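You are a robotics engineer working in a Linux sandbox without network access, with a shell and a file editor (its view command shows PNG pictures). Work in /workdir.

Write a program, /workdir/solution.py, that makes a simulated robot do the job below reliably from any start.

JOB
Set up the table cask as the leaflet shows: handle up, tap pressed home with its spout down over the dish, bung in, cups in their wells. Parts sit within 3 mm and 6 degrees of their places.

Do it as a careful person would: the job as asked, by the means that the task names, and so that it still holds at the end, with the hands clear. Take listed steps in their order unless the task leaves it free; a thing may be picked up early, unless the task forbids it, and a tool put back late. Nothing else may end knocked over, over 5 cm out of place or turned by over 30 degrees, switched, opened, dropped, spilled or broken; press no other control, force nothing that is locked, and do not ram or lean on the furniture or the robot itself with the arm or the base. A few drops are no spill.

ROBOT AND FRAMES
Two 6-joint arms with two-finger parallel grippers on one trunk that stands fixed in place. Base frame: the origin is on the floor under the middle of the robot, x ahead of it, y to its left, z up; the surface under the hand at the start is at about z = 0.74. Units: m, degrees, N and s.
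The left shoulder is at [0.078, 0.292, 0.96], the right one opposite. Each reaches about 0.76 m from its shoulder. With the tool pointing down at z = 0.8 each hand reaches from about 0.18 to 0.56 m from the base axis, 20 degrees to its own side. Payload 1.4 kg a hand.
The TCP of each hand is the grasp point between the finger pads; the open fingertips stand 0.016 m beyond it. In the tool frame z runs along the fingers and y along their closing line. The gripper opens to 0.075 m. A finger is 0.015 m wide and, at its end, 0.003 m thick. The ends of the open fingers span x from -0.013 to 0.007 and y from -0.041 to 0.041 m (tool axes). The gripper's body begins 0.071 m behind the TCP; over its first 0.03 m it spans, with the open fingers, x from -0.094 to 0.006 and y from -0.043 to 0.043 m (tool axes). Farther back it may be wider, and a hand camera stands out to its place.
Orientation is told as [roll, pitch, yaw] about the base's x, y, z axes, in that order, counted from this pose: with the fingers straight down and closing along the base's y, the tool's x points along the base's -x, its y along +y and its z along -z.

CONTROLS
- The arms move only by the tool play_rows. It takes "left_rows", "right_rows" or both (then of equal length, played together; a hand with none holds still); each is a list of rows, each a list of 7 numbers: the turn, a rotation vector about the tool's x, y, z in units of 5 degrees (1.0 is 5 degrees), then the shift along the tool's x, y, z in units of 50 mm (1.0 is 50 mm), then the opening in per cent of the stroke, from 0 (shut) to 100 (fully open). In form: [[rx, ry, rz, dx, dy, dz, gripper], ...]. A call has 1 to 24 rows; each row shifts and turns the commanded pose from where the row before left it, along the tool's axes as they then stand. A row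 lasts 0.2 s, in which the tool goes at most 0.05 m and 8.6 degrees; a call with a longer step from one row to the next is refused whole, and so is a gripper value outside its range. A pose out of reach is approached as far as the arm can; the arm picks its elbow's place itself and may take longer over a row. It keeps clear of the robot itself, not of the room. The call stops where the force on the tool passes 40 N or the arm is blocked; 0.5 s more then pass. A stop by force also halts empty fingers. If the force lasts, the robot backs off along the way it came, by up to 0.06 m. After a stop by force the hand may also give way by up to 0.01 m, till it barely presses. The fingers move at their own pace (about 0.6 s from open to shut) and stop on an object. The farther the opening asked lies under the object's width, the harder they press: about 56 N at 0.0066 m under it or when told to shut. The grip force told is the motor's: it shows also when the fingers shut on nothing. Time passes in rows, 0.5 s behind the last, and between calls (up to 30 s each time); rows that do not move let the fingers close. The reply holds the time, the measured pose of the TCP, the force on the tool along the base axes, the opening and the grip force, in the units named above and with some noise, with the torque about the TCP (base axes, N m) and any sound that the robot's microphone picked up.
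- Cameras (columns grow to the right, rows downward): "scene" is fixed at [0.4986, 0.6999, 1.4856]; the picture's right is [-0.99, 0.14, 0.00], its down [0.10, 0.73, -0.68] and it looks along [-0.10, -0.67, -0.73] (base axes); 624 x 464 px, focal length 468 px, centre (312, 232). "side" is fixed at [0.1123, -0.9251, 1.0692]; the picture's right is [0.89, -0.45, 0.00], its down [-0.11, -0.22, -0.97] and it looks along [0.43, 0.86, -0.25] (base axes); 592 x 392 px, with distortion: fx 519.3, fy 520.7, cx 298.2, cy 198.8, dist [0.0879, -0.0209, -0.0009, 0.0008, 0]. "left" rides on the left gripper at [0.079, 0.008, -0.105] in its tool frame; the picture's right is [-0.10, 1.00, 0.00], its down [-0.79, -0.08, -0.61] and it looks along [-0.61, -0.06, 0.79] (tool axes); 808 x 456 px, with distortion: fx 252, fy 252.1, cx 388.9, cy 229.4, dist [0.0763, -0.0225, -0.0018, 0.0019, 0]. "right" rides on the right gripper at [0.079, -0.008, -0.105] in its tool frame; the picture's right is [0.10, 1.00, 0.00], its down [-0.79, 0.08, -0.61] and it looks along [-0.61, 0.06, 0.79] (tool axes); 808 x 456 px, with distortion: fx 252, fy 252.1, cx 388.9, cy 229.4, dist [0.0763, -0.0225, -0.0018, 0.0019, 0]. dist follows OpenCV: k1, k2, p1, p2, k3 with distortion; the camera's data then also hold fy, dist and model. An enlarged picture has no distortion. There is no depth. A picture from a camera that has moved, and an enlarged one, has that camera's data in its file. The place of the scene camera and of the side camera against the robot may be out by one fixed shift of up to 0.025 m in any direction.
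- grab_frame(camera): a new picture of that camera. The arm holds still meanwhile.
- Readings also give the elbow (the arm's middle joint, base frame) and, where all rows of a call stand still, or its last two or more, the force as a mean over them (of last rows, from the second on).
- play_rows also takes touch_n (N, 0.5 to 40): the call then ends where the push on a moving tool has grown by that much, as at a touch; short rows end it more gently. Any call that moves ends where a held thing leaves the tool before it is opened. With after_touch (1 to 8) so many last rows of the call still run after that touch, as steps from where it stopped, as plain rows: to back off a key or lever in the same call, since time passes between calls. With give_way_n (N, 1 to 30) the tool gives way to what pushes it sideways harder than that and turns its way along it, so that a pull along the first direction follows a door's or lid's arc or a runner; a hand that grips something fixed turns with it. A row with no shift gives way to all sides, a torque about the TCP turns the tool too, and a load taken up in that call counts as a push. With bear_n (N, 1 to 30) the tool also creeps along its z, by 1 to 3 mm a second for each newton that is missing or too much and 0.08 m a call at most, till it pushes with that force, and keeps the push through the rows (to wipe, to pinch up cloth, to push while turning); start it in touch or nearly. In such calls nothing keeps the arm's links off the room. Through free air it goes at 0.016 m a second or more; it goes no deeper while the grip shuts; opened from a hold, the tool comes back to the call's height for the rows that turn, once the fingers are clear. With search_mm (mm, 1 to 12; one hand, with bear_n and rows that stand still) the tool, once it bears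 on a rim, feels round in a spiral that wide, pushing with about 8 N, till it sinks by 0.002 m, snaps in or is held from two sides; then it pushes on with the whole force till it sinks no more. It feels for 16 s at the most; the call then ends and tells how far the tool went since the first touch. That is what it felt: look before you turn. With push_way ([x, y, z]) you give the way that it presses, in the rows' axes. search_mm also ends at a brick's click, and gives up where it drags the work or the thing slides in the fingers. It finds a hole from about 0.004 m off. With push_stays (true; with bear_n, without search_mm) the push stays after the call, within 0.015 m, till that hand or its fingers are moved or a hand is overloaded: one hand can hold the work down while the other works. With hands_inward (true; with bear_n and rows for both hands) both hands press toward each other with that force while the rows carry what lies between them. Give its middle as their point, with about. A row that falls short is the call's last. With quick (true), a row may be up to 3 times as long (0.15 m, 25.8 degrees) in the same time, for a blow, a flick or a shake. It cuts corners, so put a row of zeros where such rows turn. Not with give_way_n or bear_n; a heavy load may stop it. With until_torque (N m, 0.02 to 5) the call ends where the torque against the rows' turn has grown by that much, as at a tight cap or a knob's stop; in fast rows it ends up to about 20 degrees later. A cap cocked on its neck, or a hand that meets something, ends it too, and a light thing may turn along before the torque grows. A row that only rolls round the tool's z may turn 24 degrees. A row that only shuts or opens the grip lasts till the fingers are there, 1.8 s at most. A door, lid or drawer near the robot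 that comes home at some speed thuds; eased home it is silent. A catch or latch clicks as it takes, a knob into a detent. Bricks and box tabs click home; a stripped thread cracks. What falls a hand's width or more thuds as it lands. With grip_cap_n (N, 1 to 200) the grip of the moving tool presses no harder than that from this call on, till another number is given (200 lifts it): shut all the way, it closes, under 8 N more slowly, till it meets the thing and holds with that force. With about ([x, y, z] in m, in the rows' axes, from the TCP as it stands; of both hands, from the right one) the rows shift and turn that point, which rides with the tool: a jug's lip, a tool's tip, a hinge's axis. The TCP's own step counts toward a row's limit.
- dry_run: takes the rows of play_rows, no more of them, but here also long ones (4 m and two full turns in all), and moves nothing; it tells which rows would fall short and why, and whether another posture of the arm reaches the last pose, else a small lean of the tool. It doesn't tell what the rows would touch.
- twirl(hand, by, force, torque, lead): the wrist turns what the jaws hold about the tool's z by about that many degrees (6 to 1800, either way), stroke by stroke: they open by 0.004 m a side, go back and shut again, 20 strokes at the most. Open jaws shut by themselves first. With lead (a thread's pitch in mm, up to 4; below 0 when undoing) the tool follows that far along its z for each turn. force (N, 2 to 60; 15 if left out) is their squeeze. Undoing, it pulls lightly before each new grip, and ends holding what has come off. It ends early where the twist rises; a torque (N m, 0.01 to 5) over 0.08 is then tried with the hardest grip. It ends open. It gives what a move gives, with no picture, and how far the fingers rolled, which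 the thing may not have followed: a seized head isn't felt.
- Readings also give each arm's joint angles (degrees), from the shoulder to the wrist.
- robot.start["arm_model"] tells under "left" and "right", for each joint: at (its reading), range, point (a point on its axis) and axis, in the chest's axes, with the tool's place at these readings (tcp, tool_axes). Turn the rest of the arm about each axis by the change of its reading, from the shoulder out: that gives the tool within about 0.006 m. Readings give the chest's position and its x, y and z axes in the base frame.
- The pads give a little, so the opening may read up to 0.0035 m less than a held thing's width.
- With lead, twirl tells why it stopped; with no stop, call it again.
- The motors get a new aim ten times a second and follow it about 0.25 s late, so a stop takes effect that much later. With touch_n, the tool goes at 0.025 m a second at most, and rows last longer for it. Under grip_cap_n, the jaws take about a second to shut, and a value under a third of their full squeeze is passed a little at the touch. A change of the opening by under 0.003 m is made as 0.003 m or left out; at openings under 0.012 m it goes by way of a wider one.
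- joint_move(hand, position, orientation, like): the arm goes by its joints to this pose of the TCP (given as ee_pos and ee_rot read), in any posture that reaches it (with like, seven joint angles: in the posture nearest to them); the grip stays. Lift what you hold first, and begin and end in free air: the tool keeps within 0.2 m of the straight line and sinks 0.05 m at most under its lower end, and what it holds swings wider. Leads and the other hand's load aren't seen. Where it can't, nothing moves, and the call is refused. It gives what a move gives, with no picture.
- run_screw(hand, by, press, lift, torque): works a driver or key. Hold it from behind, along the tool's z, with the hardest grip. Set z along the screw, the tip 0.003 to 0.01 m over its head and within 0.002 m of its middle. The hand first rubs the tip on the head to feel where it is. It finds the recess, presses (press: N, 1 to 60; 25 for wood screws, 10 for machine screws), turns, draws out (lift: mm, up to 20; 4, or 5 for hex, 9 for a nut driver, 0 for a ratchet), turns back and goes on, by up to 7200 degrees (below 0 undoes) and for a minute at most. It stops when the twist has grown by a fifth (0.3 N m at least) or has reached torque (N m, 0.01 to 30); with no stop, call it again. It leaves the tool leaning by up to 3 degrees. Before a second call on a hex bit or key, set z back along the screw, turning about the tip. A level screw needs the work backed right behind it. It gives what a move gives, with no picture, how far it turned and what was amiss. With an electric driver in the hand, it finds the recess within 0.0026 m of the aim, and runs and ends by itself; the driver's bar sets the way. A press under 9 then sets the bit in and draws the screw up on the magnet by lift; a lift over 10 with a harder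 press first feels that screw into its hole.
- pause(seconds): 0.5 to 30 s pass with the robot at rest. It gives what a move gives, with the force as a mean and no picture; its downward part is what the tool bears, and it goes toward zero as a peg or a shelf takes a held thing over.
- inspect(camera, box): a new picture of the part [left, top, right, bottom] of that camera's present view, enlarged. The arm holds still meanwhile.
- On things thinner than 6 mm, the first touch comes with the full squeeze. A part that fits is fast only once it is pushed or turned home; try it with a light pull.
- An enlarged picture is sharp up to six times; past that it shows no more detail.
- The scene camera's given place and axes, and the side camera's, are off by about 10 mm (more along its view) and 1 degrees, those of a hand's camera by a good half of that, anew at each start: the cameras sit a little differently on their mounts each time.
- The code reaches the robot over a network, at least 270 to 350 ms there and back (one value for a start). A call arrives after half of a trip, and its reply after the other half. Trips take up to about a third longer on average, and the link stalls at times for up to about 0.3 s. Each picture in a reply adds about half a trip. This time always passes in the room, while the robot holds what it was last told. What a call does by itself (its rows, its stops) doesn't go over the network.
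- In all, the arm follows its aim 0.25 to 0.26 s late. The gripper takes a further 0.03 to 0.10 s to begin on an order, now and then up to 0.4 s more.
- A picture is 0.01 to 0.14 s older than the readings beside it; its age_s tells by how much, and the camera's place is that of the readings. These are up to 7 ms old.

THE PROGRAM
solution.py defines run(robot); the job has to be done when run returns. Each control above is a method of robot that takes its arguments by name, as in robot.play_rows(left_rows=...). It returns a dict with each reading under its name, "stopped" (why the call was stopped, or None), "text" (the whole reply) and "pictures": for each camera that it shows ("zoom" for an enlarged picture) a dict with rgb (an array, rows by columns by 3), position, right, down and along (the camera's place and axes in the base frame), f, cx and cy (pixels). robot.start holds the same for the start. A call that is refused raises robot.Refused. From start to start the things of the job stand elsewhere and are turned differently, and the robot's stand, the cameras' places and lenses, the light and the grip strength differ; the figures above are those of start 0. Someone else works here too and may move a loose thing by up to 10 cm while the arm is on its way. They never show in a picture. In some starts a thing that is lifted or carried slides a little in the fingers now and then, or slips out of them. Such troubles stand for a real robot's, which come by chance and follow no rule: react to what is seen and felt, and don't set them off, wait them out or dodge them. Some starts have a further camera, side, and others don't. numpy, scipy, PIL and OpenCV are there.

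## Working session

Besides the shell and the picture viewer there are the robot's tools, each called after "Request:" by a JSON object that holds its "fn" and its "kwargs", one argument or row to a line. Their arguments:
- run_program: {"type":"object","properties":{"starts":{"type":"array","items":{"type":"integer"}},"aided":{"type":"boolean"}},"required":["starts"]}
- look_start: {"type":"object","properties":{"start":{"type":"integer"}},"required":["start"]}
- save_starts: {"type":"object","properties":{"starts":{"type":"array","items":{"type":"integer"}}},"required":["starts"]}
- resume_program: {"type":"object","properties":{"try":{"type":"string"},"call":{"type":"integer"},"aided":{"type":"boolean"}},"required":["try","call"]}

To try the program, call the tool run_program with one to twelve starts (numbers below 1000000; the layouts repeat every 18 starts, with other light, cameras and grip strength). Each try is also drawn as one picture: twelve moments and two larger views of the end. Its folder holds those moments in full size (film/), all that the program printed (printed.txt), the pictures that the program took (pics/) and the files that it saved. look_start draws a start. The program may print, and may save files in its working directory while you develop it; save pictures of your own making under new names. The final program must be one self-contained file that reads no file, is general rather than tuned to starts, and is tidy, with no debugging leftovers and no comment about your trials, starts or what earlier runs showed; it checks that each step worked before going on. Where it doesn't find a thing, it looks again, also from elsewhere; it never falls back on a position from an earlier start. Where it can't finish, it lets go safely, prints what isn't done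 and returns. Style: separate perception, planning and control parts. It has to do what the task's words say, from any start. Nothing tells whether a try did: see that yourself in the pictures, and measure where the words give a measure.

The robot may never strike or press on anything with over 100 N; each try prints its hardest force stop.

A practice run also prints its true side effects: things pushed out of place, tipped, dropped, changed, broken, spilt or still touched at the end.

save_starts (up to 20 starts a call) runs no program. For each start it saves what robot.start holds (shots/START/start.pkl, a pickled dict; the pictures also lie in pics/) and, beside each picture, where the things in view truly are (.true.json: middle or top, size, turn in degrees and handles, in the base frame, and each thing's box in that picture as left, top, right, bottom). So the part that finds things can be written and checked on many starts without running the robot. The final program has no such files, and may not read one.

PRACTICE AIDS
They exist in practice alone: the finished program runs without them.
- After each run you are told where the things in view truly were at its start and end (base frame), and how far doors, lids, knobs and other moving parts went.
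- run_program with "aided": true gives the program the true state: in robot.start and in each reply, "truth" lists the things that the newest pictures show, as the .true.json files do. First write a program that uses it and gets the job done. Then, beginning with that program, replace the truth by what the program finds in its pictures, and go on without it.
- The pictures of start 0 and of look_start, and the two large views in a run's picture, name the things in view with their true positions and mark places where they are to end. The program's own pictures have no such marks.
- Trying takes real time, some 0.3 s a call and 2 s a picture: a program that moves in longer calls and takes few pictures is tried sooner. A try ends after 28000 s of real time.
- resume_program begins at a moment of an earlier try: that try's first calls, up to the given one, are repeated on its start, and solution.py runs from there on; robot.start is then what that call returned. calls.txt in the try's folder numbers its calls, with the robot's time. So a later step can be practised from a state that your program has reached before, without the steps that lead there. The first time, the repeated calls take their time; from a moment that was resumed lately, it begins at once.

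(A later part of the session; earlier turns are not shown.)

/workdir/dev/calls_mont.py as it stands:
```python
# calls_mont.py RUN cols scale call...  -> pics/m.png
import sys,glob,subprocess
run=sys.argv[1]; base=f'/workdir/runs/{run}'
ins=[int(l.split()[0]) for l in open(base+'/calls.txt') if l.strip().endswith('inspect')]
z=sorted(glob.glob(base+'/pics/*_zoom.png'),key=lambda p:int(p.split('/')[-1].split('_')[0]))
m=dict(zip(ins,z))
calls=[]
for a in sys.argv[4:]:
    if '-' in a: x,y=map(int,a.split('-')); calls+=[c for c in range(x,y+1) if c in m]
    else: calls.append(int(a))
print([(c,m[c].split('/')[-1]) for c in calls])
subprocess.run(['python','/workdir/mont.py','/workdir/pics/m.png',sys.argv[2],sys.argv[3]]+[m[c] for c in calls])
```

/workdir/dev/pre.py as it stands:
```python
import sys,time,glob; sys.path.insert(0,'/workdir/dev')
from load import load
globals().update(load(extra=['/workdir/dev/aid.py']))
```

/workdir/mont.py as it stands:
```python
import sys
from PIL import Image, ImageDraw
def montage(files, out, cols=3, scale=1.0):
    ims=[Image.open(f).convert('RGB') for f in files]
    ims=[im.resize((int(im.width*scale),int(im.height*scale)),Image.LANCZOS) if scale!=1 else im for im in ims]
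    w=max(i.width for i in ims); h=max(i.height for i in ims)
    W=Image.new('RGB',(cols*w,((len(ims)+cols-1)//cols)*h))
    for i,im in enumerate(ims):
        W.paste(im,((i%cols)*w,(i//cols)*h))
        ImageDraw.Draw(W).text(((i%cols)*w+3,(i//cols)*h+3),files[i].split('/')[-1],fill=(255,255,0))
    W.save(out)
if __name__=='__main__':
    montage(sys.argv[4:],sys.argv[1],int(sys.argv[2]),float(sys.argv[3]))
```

View /workdir/pics/m.png

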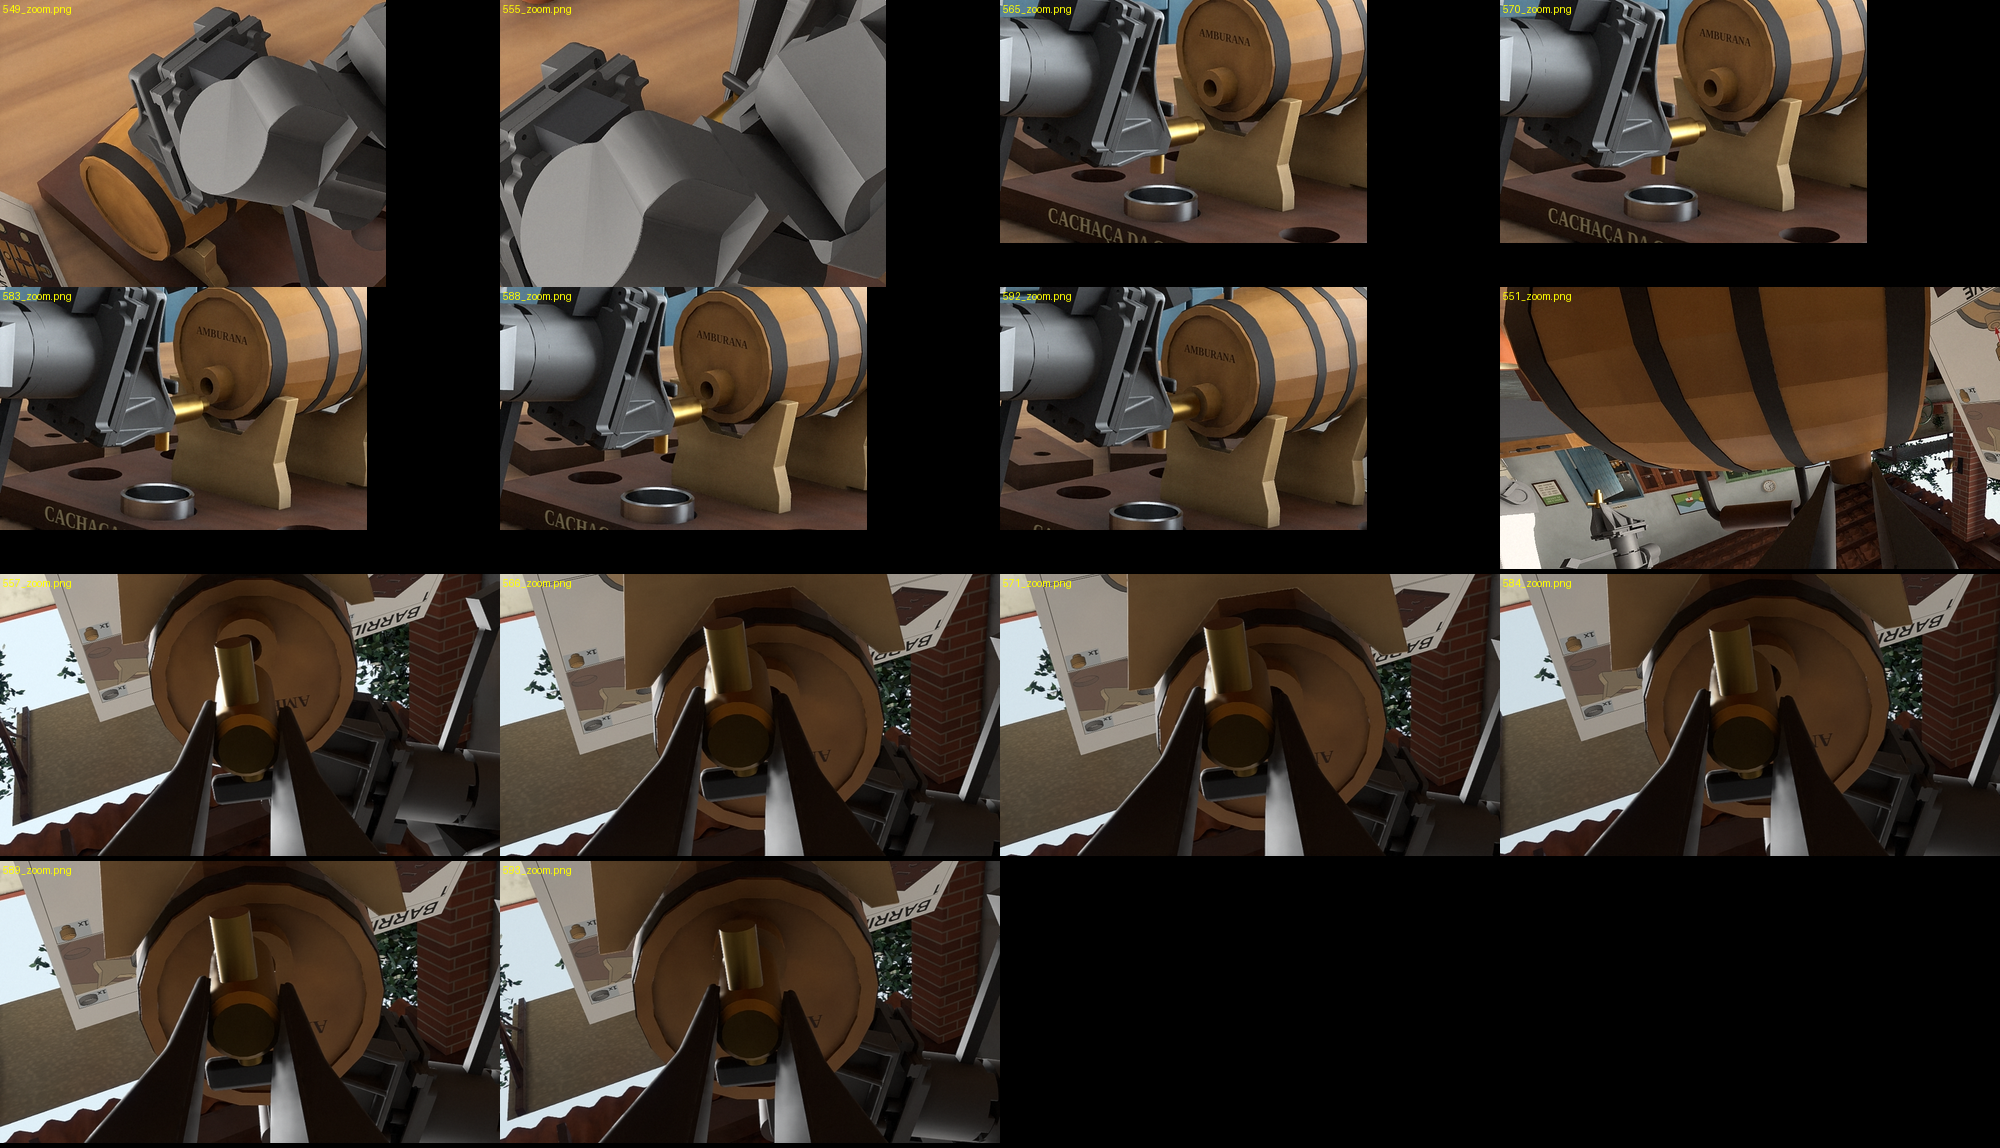

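```bash
cd /workdir; python dev/calls_mont.py 035_start75 5 0.5 224-226 237-242 282-284 300-302 2>&1 | tail -2; sed -n 95,142p src/10_shapes.py
```

```text
[(224, '260_zoom.png'), (225, '261_zoom.png'), (226, '262_zoom.png'), (240, '277_zoom.png'), (241, '278_zoom.png'), (242, '279_zoom.png'), (282, '322_zoom.png'), (283, '323_zoom.png'), (284, '324_zoom.png'), (300, '341_zoom.png'), (301, '342_zoom.png'), (302, '343_zoom.png')]
    rest = [rod((0, 0, 28), (0, -24, 28), 4, 16), rod((0, 0, 28), (0, 15.3, 28), 3.5, 16), key]
    mesh = sum(rest, barrel)
    pieces = [rod((0, 0, -11), (0, 0, 0), 5.5, 12), rod((0, 0, 0), (0, 0, 40), 9, 12)] + rest
    sides = [shift(0, 0, 9 * MM) @ pose(swing((x, 0.2, 0), Z)) for x in (0.98, -0.98)]
    return Kind('tap', mesh, pieces, sides + [lying(mesh, -Z)], sides, mass=0.06)


def turned_kind(name, profile, creases, sides, mass, pieces=None):
    mesh = lathe(profile, 32, creases)
    rests = [lying(mesh, up) for up in (Z, -Z, *sides)]
    return Kind(name, mesh, pieces or [lathe(profile, 16)], rests, rests[:1], 60, mass)


def leaflet_kind():
    """The origin is in the middle of the sheet's foot; the sheet leans back towards x."""
    sheet = box((0, -210, 0), (2, 210, 303)).moved(shift(0, 0, 2 * MM) @ spin(Y, 29.3 * DEG))
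    return Kind('leaflet', sheet + box((0, -210, 0), (191, 210, 2)))


PLINTH = plinth_kind()
RACK = Kind('saddle rack', box((-60, -55, 0), (60, 55, RACK_TOP)), copies=2)
BLOCK = block_kind()
LEAFLET = leaflet_kind()
SADDLE = saddle_kind()
CASK = cask_kind()
TAP = tap_kind()
DISH = turned_kind('dish', [(0, 0), (24, 0), (24, 22), (20.8, 22), (20.8, 3), (0, 3)], (1, 2, 3), [X], 0.03)
CUP = turned_kind('cup', [(0, 0), (17.1, 0), (18.15, 17), (20.2, 33), (22, 46), (18.9, 46), (15, 4), (0, 4)],
                  (1, 4, 5), [(1, 0, 0.1)], 0.03)
BUNG = turned_kind('bung', [(0, 0), (4.85, 0), (6.25, 1.4), (6.25, 11), (11, 11), (11, 27), (9, 29), (0, 29)],
                   (1, 3, 4, 5, 6), [X, X - Z], 0.01,
                   [rod((0, 0, 0), (0, 0, 11), 6.25), rod((0, 0, 11), (0, 0, 29), 11)])


FLAT_TOPS = {PLINTH: PLINTH_TOP * MM, RACK: RACK_TOP * MM, BLOCK: BLOCK_TOP * MM}


def at(*millimetres):
    return shift(np.array(millimetres) * MM)


RACK_SEATS = [at(*slot, RACK_TOP) for slot in RACK_SLOTS]
SADDLE_SEATS = [at(*slot, PLINTH_TOP) for slot in SLOTS]
DISH_SEAT = at(*DISH_WELL, PLINTH_TOP - WELL_DEPTH)
CUP_SEATS = [at(*well, PLINTH_TOP - WELL_DEPTH) for well in CUP_WELLS]
CASK_SEAT = at(0, 105, PLINTH_TOP + 100) @ spin(X, 90 * DEG)
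TAP_SEAT = at(0, -20, 152)
BUNG_SEAT = at(0, 52, 32) @ spin(X, -90 * DEG)
```

View /workdir/pics/m.png

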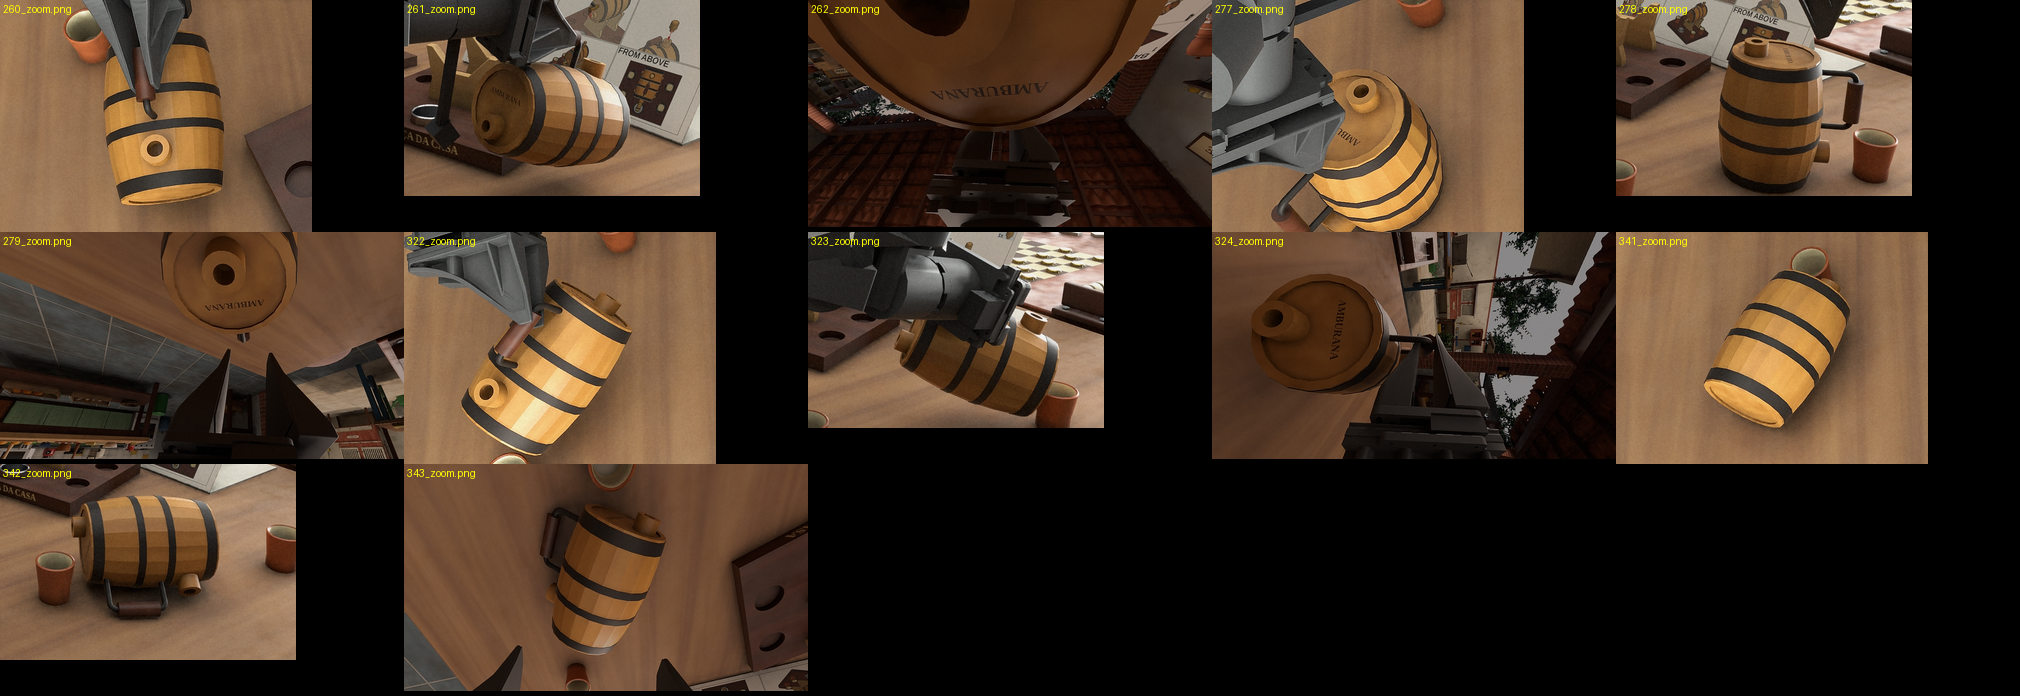

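```bash
cd /workdir; grep -n "def cask_kind" -A22 src/10_shapes.py; cat src/45_eyes.py; grep -n "^FINGER" -A3 src/20_robot.py; grep -n "^PAD\|^FINGERTIP\|^SMALL" src/*.py
```

```text
70:def cask_kind():
71-    """The origin is in the middle of the blind head; z points to the tap, y to the handle."""
72-    low = [(43.9, 0), (44.7, 1.75), (46.9, 14), (49.9, 32), (51.7, 50), (52.4, 58)]
73-    staves = low + [(51.85, 70)] + [(r, 140 - z) for r, z in low[::-1]]
74-    body = lathe([(0, 2), (38, 2), (38, 0)] + staves + [(38, 140), (38, 138), (0, 138)], 20,
75-                 (2, 4, 5, 7, 8, 10, 11, 13, 14, 16), round_=False)
76-    tap_boss = rod((0, -20, 137), (0, -20, 152), 12, 24, (2,)) + mark(circle(0, -20, 5.8, 20), 152)
77-    bung_boss = rod((0, 0, 40), (0, 0, 63), 12, 24, (2,)) + mark(circle(0, 0, 6.4, 20), 63)
78-    handle = [rod((0, 82, 70), (0, 82, 114), 7.8)]
79-    handle += [rod((0, 40, z), (0, 77, z), 2.75, 12, ()) for z in (62, 122)]
80-    handle += [rod((0, 77, z), (0, 82, end), 2.75, 8, ()).blank() for z, end in ((62, 70), (122, 114))]
81-    pieces = [body, tap_boss, bung_boss.moved(shift(0, 0, 32 * MM) @ spin(X, -90 * DEG))] + handle
82-    mesh = sum(pieces[1:], body)
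83-    rests, stands = ([np.eye(4), *shift(0, 0, 51.75 * MM) @ spin(X, 90 * DEG) @ spin(Z, np.array(rolls) * DEG)]
84-                     for rolls in ((9, -63, 63, -117, 117), range(-63, 64, 18)))
85-    return Kind('cask', mesh, pieces, rests, stands, mass=0.3)
86-
87-
88-def tap_kind():
89-    """The origin is at the shoulder; z points to the front, y to the key."""
90-    key = plate([(11.8, 27), (11.8, 29), (10.6, 30.1), (-10.6, 30.1), (-11.8, 29), (-11.8, 27),
91-                 (-10.6, 25.8), (10.6, 25.8)], 14.3, 22.7)
92-    key.crease[:] = False


# ======================================================================================
# Perception: measuring things that are about where they are thought to be
# ======================================================================================

GOOD_MATCH, SURE_MATCH = 0.6, 0.82
UPSETS = [(0.03, 0.03, 0), (2, 2, 0), (8, 12, 0), (2, 2, 0.25)]
GREAT_UPSETS = [(8, 12, 0), (14, 12, 0), (8, 25, 0.2), (15, 30, 0.2), (15, 30, 0)]
LANDMARKS = (PLINTH, CASK, SADDLE)
ANCHORS = (PLINTH, LEAFLET, CASK, RACK, BLOCK)
CUBE = np.array(list(itertools.product((-1, 1), repeat=3)))


class Eyes:
    def __init__(self, robot, world):
        self.robot, self.world, self.filter = robot, world, world.filter
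        self.rng = np.random.default_rng(0)

    def zoom(self, camera, points=None):
        """A picture of these points of the room, or of all that the camera sees."""
        box_ = [0, 0, *map(int, camera.size)]
        if points is not None:
            box_ = camera.box_around(apply(inverse(camera.T), points))
        return Picture(self.robot.inspect(camera=camera.name, box=box_)['pictures']['zoom'])

    def find_mount(self, limb):
        """Learns how the hand's camera sits from the edges of its own empty fingers."""
        camera = self.world.hand_cameras[limb]
        fingers = finger_mesh(limb.opening, FINGER[3:])
        reach = apply(limb.T, fingers.ends.reshape(-1, 3))
        picture = self.zoom(camera, np.concatenate([reach + corner * 12 * MM for corner in CUBE]))
        guess = camera.mount.guess().inverse()
        fit = fit_mesh(fingers, picture, guess.T, self.filter.cov_of(guess), None, self.rng)
        if fit and fit.match > GOOD_MATCH:
            self.filter.learn(guess, fit.T, fit.weight / 4, fit.pull / 4)
            return True
        return False

    def anchors(self):
        return [thing for thing in self.world.known() if thing.kind in ANCHORS and not thing.limb]

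    def oriented(self, camera):
        """Whether it is well known where the things are as seen from this camera."""
        anchors = self.anchors()
        if not anchors:
            return True
        guess = camera.guess().inverse() @ anchors[0].guess()
        R = guess.T[:3, :3]
        return np.trace((R @ self.filter.cov_of(guess)[:3, :3] @ R.T)[:2, :2]) < (7 * MM) ** 2

    def orient(self, camera, picture):
        """Finds a camera's place from all the large things at once. Tells whether it could."""
        anchors = self.anchors()
        if anchors and not self.oriented(camera):
            first = anchors[0]
            meshes = [thing.kind.mesh.moved(inverse(first.T) @ thing.T) for thing in anchors]
            guess = camera.guess().inverse() @ first.guess()
            fits = [fit_mesh(sum(meshes[1:], meshes[0]), picture, guess.T, self.filter.cov_of(guess) * widen,
                             self.world.screens(camera)(*anchors), self.rng) for widen in (1, 1, 2.5)]
            fit = max(filter(None, fits), key=lambda fit: fit.merit, default=None)
            if fit is None or fit.match < GOOD_MATCH or fit.outline.length < 500:
                return False
            self.filter.learn(guess, fit.T, np.linalg.inv(spread(3, 0.6)))
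        for thing in anchors:
            if thing.kind in LANDMARKS:
                self.track(thing, [(camera, picture)], UPSETS[:1])
        return self.oriented(camera)

    def outline(self, thing, camera, picture, screen):
        """The thing's outline in a picture, or None where too little of it is in sight."""
        T = inverse(camera.T) @ thing.T
        points = apply(T, thing.kind.points)
        if not np.any(picture.holds(picture.project(points)) & (points[:, 2] > 0)):
            return None
        outline = Outline(thing.kind.mesh, T, picture, screen)
        enough = outline.length > 90 and outline.share > (0.3 if thing.kind.radius < 0.04 else 0.08)
        return outline if enough else None

    def measure(self, thing, shots):
        """Learns from a thing in some pictures. Gives how well it then matches them, or None."""
        for camera, picture in shots:
            screen = self.world.screens(camera)(thing)
            if self.outline(thing, camera, picture, screen):
                guess = camera.guess().inverse() @ thing.guess()
                fit = fit_mesh(thing.kind.mesh, picture, guess.T, self.filter.cov_of(guess), screen, self.rng)
                if fit and fit.match > GOOD_MATCH:
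                    self.filter.learn(guess, fit.T, fit.weight, fit.pull)
        found = np.array(list(self.matches(thing, shots).values()))
        return float(np.average(found[:, 0], weights=np.minimum(found[:, 1], 600))) if len(found) else None

    def matches(self, thing, shots):
        """For each camera that shows a thing, the share of its outline that is on edges, and its length."""
        found = {}
        for camera, picture in shots:
            outline = self.outline(thing, camera, picture, self.world.screens(camera)(thing))
            if outline:
                found[camera] = edge_match(picture, outline), outline.length
        return found

    def track(self, thing, shots, upsets):
        """Measures a thing that may have been upset. Gives how well it matches: 0 if lost, None if unseen.

        Each upset is its shift and turn, and how far the arms' joints are off (millimetres, degrees).
        """
        before = kept = self.filter.save()
        best = 0
        for *upset, wander in upsets:
            if wander and best:
                break
            self.filter.restore(before)
            thing.loosen(*upset)
            for limb in self.world.limbs:
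                self.filter.loosen(limb.wander, np.eye(6) * (wander * DEG) ** 2)
            match = self.measure(thing, shots)
            if match is None:
                break
            if match > max(best + 0.04, GOOD_MATCH):
                best, kept = match, self.filter.save()
            if best > SURE_MATCH:
                break
        self.filter.restore(kept)
        return best if best or match is not None else None

    def in_sight(self, camera, thing, view=None):
        """The share of a thing that a camera sees, or would see from the pose view."""
        points = apply(inverse(camera.T if view is None else view) @ thing.T, thing.kind.points)
        return np.mean(camera.holds(points) & ~self.world.screens(camera, view)(thing).hides(points))

    def shots(self, thing, spot=None, cameras=None, rim=14 * MM):
        """A close picture of a thing, and of the point spot, from each camera that sees the thing."""
        shots = []
        for camera in self.world.cameras if cameras is None else cameras:
            if self.oriented(camera) and self.in_sight(camera, thing) > 0.15:
                guess = camera.guess().inverse() @ thing.guess()
                room = rim + 2.5 * np.sqrt(np.trace(self.filter.cov_of(guess)[:3, :3]))
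                points = apply(thing.T, thing.kind.points)
                if spot is not None:
                    points = np.r_[points, spot + CUBE * 12 * MM]
                shots.append((camera, self.zoom(camera, np.concatenate([points + c * room for c in unit(CUBE)]))))
        return shots

    def look(self, thing, **options):
        """Measures a thing and the large ones about it. Gives those that don't match their places."""
        shots = self.shots(thing, **options)
        others = [other for other in self.world.known() if other.kind in LANDMARKS and not other.goes_with(thing)]
        strayed = [other for other in others if self.track(other, shots, UPSETS[:2]) == 0]
        return [thing] * (self.track(thing, shots, UPSETS) == 0) + strayed

    def try_places(self, thing, places, cov, rim):
        """Measures a thing from each of these places on its base. Of good matches, keeps the one that explains most."""
        shots = self.shots(thing, rim=rim)
        before = self.filter.save()
        best = 0, before
        for place in places:
            self.filter.restore(before)
            thing.place.value = place
            self.filter.loosen(thing.place, cov)
            if (self.measure(thing, shots) or 0) > GOOD_MATCH:
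                evidence = sum((2 * match - 1) * length for match, length in self.matches(thing, shots).values())
                best = max(best, (evidence, self.filter.save()), key=lambda tried: tried[0])
        self.filter.restore(best[1])
        return best[1] is not before

    def find_handle(self, cask):
        """Tries the cask in every turn about its axis, and end for end, since its body matches in all of them."""
        turns = spin(Z, np.arange(0, 360, 18) * DEG)
        turns = np.r_[turns, at(0, 0, 140) @ spin(Y, np.pi) @ turns]
        turns = turns[apply(cask.T @ turns, CASK.points)[..., 2].min(1) > TABLE_Z - 6 * MM]
        self.try_places(cask, cask.place.value @ turns, spread((2, 2, 0.5), (0, 0, 6)), 45 * MM)

    def find_in_hand(self, thing):
        """Looks for a held thing that has slid in the jaws, or has swung about their closing line."""
        if self.track(thing, self.shots(thing, rim=40 * MM), GREAT_UPSETS):
            return True
        swings = shift(PAD) @ spin(Y, np.arange(-90, 91, 12) * DEG) @ shift(-PAD)
        return self.try_places(thing, swings @ thing.place.value, spread(4, 5), 30 * MM + thing.kind.radius / 2)
17:FINGERTIP = 15 * MM
18-PAD = 9 * MM * Z
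19-
20-
--
68:FINGER = np.array([(-66, -94, 7, 4, 24), (-58, -94, 7, 4, 24), (-51.7, -75, 6.7, 3.3, 23.8),
69-                   (-43.3, -56.5, 6.5, 2.8, 20.7), (-12, -29.3, 6.5, 0.8, 7.5),
70-                   (5, -14, 6.3, 0, 4.5), (14.9, -4.2, 6.4, 0, 2.7)])
71-CARRIAGE = box((-94, -48, -87), (7, 48, -58)).blank()
--
98:FINGER_POINTS = finger_points()
99-
100-# Balls (x, y, z, radius) that cover the arm, for each of its frames.
101-ARM_BALLS = {
src/20_robot.py:17:FINGERTIP = 15 * MM
src/20_robot.py:18:PAD = 9 * MM * Z
src/50_finder.py:10:SMALL = 45 * MM
```

```bash
cd /workdir; cat dev/falltest.py; cat src/66_tow.py; grep -n "def part_way" -A8 src/*.py; grep -n "def far_apart" -A5 src/*.py
```

```text
"""python dev/falltest.py: plans for fallen saddles"""
exec(open('/workdir/dev/pre.py').read())
def setq(l,q): l.torques=own_weight(link_frames(q)); l.aim=l.reading=q-l.error(l.torques)
def show(m): return 'NONE' if m is None else f"{m.limb.name[0]}{''.join('A' if s.giver else 'T' for s in m.via)} {m.cost:.0f} w{m.width/MM:.0f}"
if sys.argv[1]=='dump':
    w,d=load_dump('029_start30','w0099'); P=Planner(w); seats=leaflet_steps(w)
    for l in w.limbs: setq(l,P.park(l))
    a,b=w.all(SADDLE)
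    for k in range(2):
        t=time.time(); g,f=P.first_stop(a); print(f.least(g),f'{time.time()-t:.0f}s'); m=P.next_move(a,seats[k]); print(show(m),f'{time.time()-t:.0f}s',flush=True)
        if m: print(m.grasp[:3].round(3))
        b.mount(seats[0].base,seats[0].place,1,1)
    sys.exit()
rng=np.random.default_rng(int(sys.argv[1])); pts=surface_points(SADDLE.mesh,3*MM)
for n in map(int,sys.argv[2:]):
    st,tr=load_start(n); w=World(st); aid_world(w,tr,lambda th,G,t:G[0],n); P=Planner(w); seats=leaflet_steps(w)
    for l in w.limbs: setq(l,P.park(l))
    s=min(w.all(SADDLE),key=lambda t:t.T[0,3]); a,b=s.middle,seats[0].T[:3,3]; out=f'{n}:'
    others=[t for t in w.known() if t is not s]
    for k in range(5):
        while True:
            c=a+(b-a)*rng.uniform()+rng.normal(size=3)*0.04; c[0]=np.clip(c[0],0.28,0.62); yaw=rng.uniform(0,6.3)
            best=None
            for tilt in [np.zeros(3)]+[np.r_[np.cos(x),np.sin(x),0]*t*DEG for x in np.arange(12)*30*DEG for t in (6,12,18,24,32,42)]:
                R=pose(turn(tilt))@spin(Z,yaw)@SADDLE.rests[0]; R[:3,3]=0; p=apply(R,pts-SADDLE.middle)+[c[0],c[1],0]
                floor=np.full(len(p),TABLE_Z)
                for o in others:
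                    q=apply(inverse(o.T),p); hi=o.kind.points.max(0); lo=o.kind.points.min(0); top=apply(o.T,o.kind.points)[:,2].max()
                    if o.kind in FLAT_TOPS: ins=(abs(q[:,:2])<hi[:2]).all(1)
                    else: ins=norm((p-o.middle)[:,:2])<0.8*o.kind.radius; top=2
                    floor=np.where(ins,np.maximum(floor,top),floor)
                z=(floor-p[:,2]).max()
                if best is None or z<best[0]: best=z,shift(c[0],c[1],z)@R@shift(-SADDLE.middle),norm(tilt)
            if best[0]<0.8: break
        s.put(best[1],1,1); s.tumbled=True; t=time.time(); m=P.next_move(s,seats[0])
        out+=f' [z{(best[0]-TABLE_Z)/MM:.0f} t{best[2]/DEG:.0f} {show(m)} {time.time()-t:.0f}s]'
    print(out,flush=True)


class Towing:
    """Plans a short slide of the rack or the plinth where the arms can't work well at its place."""

    EASY = 3.5
    SHIFTS = [(0, 0)] + [(length, angle) for length in (19, 38) for angle in (90, 135, 180, 225, 270)]
    TURNS = (0, -12, 12, -18, 18, -23, 23)

    def __init__(self, world, planner):
        self.world, self.planner = world, planner

    def rack_tasks(self):
        """For each saddle in the rack, the nearer one first, a function that rates taking it out."""
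        saddles = sorted(self.world.riders(self.world.one(RACK)), key=lambda saddle: saddle.T[0, 3])

        def rate(k):
            for saddle in saddles[:k]:
                saddle.known = False
            return self.planner.pick_cost(saddles[k])
        return [functools.partial(rate, k) for k in range(len(saddles))]

    def plinth_tasks(self, seats, empty):
        """For each empty seat, a function that rates filling it once those before it are filled."""
        spare = [thing for thing in self.world.things if not any(seat.holds(thing) for seat in seats)]
        things = [spare.pop([thing.kind for thing in spare].index(seat.kind)) for seat in empty]

        def rate(k):
            for thing, seat in zip(things[:k], empty):
                thing.mount(seat.base, seat.place, 1, 1)
            grasps = grasps_of(empty[k].kind)
            return self.planner.seat_stop(things[k], empty[k], grasps).least(grasps) - 8 * (empty[k].kind is TAP)
        return [functools.partial(rate, k) for k in range(len(empty))]

    def strain(self, base, T, task):
        """How much harder than easy a task is with the base at the pose T."""
        with self.world.imagined():
            base.put(T, 1, 1)
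            return np.clip(task() - self.EASY, 0, 100)

    def crowding(self, base, T):
        """The cost of what the base meets on its way to T; only the empty block may be nudged."""
        move = pose_twist(inverse(base.T) @ T)
        poses = np.array([base.T @ twist_pose(share * move) for share in (0, 0.35, 0.7, 1)])
        cost = 0
        for other in self.world.known():
            if not other.goes_with(base):
                gaps = body_gap(other.kind.solids, other.T)(poses, surface_points(base.kind.mesh, 8 * MM))
                lack = min(gaps[0] - 1 * MM, 8 * MM) - gaps.min()
                if lack > 0:
                    cost += 3 + lack / (4 * MM) if other.kind is BLOCK and lack < 18 * MM else np.inf
        return cost

    def carry(self, base, T):
        """The cheapest (handle, Move) that slides the base to the pose T."""
        best = None
        for handle in [base] if base.kind is PLINTH else self.world.riders(base):
            grasps = clear_of(tow_grasps(handle.kind), handle, self.world.riders(handle))
            slide = T @ inverse(base.T)
            for limb in self.world.limbs:
                take = Stations(self.planner.space(limb, [handle]), handle.kind, handle.T, grasps, lift=0)
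                with self.world.imagined():
                    base.put(T, 1, 1)
                    leave = Stations(self.planner.space(limb, [handle]), handle.kind, handle.T, grasps, lift=0)
                same = norm((slide @ take.tools - leave.tools).reshape(-1, 16)) < 1e-3
                costs = np.where(same, take.costs + leave.costs + grasps.costs, np.inf)
                if costs.min() < (best[1].cost if best else np.inf):
                    chain = [Stop(handle.T, {}, {limb: take}), Stop(None, {limb: leave}, {})]
                    best = handle, Move(limb, grasps, costs.argmin(), chain, costs.min())
        return best

    def plan(self, base, home, tasks):
        """The (handle, Move) that best eases the tasks and keeps the base near home, or None."""
        strains = [self.strain(base, base.T, task) for task in tasks]
        tasks = [tasks[k] for k in np.argsort(strains)[::-1]]
        options = [(3 + length / 25 + (turn_ / 16) ** 2,
                    shift(about_z(angle) * length * MM) @ home @ spin(Z, turn_ * DEG))
                   for length, angle in self.SHIFTS for turn_ in self.TURNS]
        least, best = sum(strains), None
        for cost, T in sorted(options, key=lambda option: option[0]):
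            if cost < least:
                cost += self.crowding(base, T)
            if cost < least:
                cost += self.strain(base, T, tasks[0])
            tow = self.carry(base, T) if cost < least else None
            cost += 0.2 * tow[1].cost if tow else np.inf
            for task in tasks[1:]:
                if cost < least:
                    cost += self.strain(base, T, task)
            if cost < least:
                least, best = cost, tow
        return best
src/00_head.py:108:def part_way(A, B, share):
src/00_head.py-109-    """The pose, or poses, at a share of the straight way from A to B."""
src/00_head.py-110-    move = np.multiply.outer(share, pose_twist(inverse(A) @ B))
src/00_head.py-111-    return A @ pose(turn(move[..., 3:]), move[..., :3])
src/00_head.py-112-
src/00_head.py-113-
src/00_head.py-114-def far_apart(A, B, shift_, turn_):
src/00_head.py-115-    move = pose_twist(inverse(A) @ B)
src/00_head.py-116-    return norm(move[:3]) > shift_ or norm(move[3:]) > turn_
src/00_head.py:114:def far_apart(A, B, shift_, turn_):
src/00_head.py-115-    move = pose_twist(inverse(A) @ B)
src/00_head.py-116-    return norm(move[:3]) > shift_ or norm(move[3:]) > turn_
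src/00_head.py-117-
src/00_head.py-118-
src/00_head.py-119-def yaw_of(T):
```

```bash
cd /workdir; grep -n "def put" -A8 src/40_world.py; grep -n "def own_cov" -A8 src/40_world.py; grep -n "def loosen" -A10 src/40_world.py | tail -14; grep -n "def set_on" -A16 src/40_world.py; grep -n "def imagined" -A16 src/40_world.py; grep -n "def twist_pose" -A5 src/00_head.py; grep -n "def yaw_of" -A3 src/00_head.py; grep -n tumbled src/*.py
```

```text
272:    def put(self, T, shifts, turns):
273-        """Starts afresh from the pose T; the deviations are in millimetres and degrees."""
274-        self.set_on(None)
275-        self.known = True
276-        self.filter.reset(self.place, T, self.own_cov(T, shifts, turns))
277-
278-    def mount(self, base, place, shifts, turns):
279-        """Starts afresh from a place on the thing base."""
280-        self.set_on(base)
264:    def own_cov(self, T, shifts, turns):
265-        """Covariance of a motion about the middle along the axes that T is given in."""
266-        A = adjoint(inverse(T) @ shift(apply(T, self.kind.middle)))
267-        cov = A @ spread(shifts, turns) @ A.T
268-        if self.kind.round:
269-            cov[5] = cov[:, 5] = 0
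270-        return cov
271-
272-    def put(self, T, shifts, turns):
72-
73-    def save(self):
--
289:    def loosen(self, shift_, turn_):
290-        """Allows for a move of about so many millimetres and degrees.
291-
292-        On the table it is a level one, a large one in a hand keeps between the jaws, and in a
293-        socket it keeps within the play.
294-        """
295-        if self.socket and shift_ >= 1:
296-            return self.filter.reset(self.place, *self.socket)
297-        shifts, turns = ((1, 1, 0.05), (0.05, 0.05, 1)) if self.base is None else (1, 1)
298-        if self.limb and shift_ > 4:
299-            shifts, turns = (1, 0.2, 1), (0.4, 1.5, 0.4)
303:    def set_on(self, base):
304-        guess = self.guess()
305-        self.filter.assign(self.place, guess if base is None else base.guess().inverse() @ guess)
306-        if self.limb:
307-            self.limb.held = None
308-        self.base, self.socket, self.fumbled = base, None, False
309-        if self.limb:
310-            self.limb.held = self
311-
312-
313-class Camera:
314-    def __init__(self, name, data, filter_, limb=None, limb_told=np.eye(4)):
315-        self.name, self.limb = name, limb
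316-        self.size = np.array(data['rgb'].shape[1::-1])
317-        self.f, self.centre = data['f'], np.array([data['cx'], data['cy']])
318-        self.bend = data.get('dist', (0, 0))[:2]
319-        told = inverse(limb_told) @ Picture(data).told
378:    def imagined(self):
379-        """Within this, things can be put elsewhere in thought."""
380-        state, bases = self.filter.save(), [(thing.base, thing.socket, thing.known) for thing in self.things]
381-        held = [limb.held for limb in self.limbs]
382-        try:
383-            yield
384-        finally:
385-            self.filter.restore(state)
386-            for thing, (base, socket, known) in zip(self.things, bases):
387-                thing.base, thing.socket, thing.known = base, socket, known
388-            for limb, thing in zip(self.limbs, held):
389-                limb.held = thing
390-
391-    def other(self, limb):
392-        return self.limbs[self.limbs[0] is limb]
393-
394-    def screens(self, camera, view=None):
74:def twist_pose(twist):
75-    """Pose of a small motion [shift, turn]."""
76-    return pose(turn(twist[3:]), twist[:3])
77-
78-
79-def pose_twist(T):
119:def yaw_of(T):
120-    return np.arctan2(T[1, 0], T[0, 0])
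121-
122-
src/40_world.py:229:    tumbled tells that it has fallen or been knocked, so that it may lie in any way; fumbled, that it
src/40_world.py:241:        self.known = self.tumbled = self.fumbled = False
src/50_finder.py:177:        rise, tilt = (8, 8) if thing.tumbled else (0.7, 0.5)
src/50_finder.py:203:            if thing.tumbled:
src/64_plan.py:219:        if thing.kind is CASK and thing.tumbled:
src/80_job.py:95:        thing.tumbled = thing.kind.mass > 0
```

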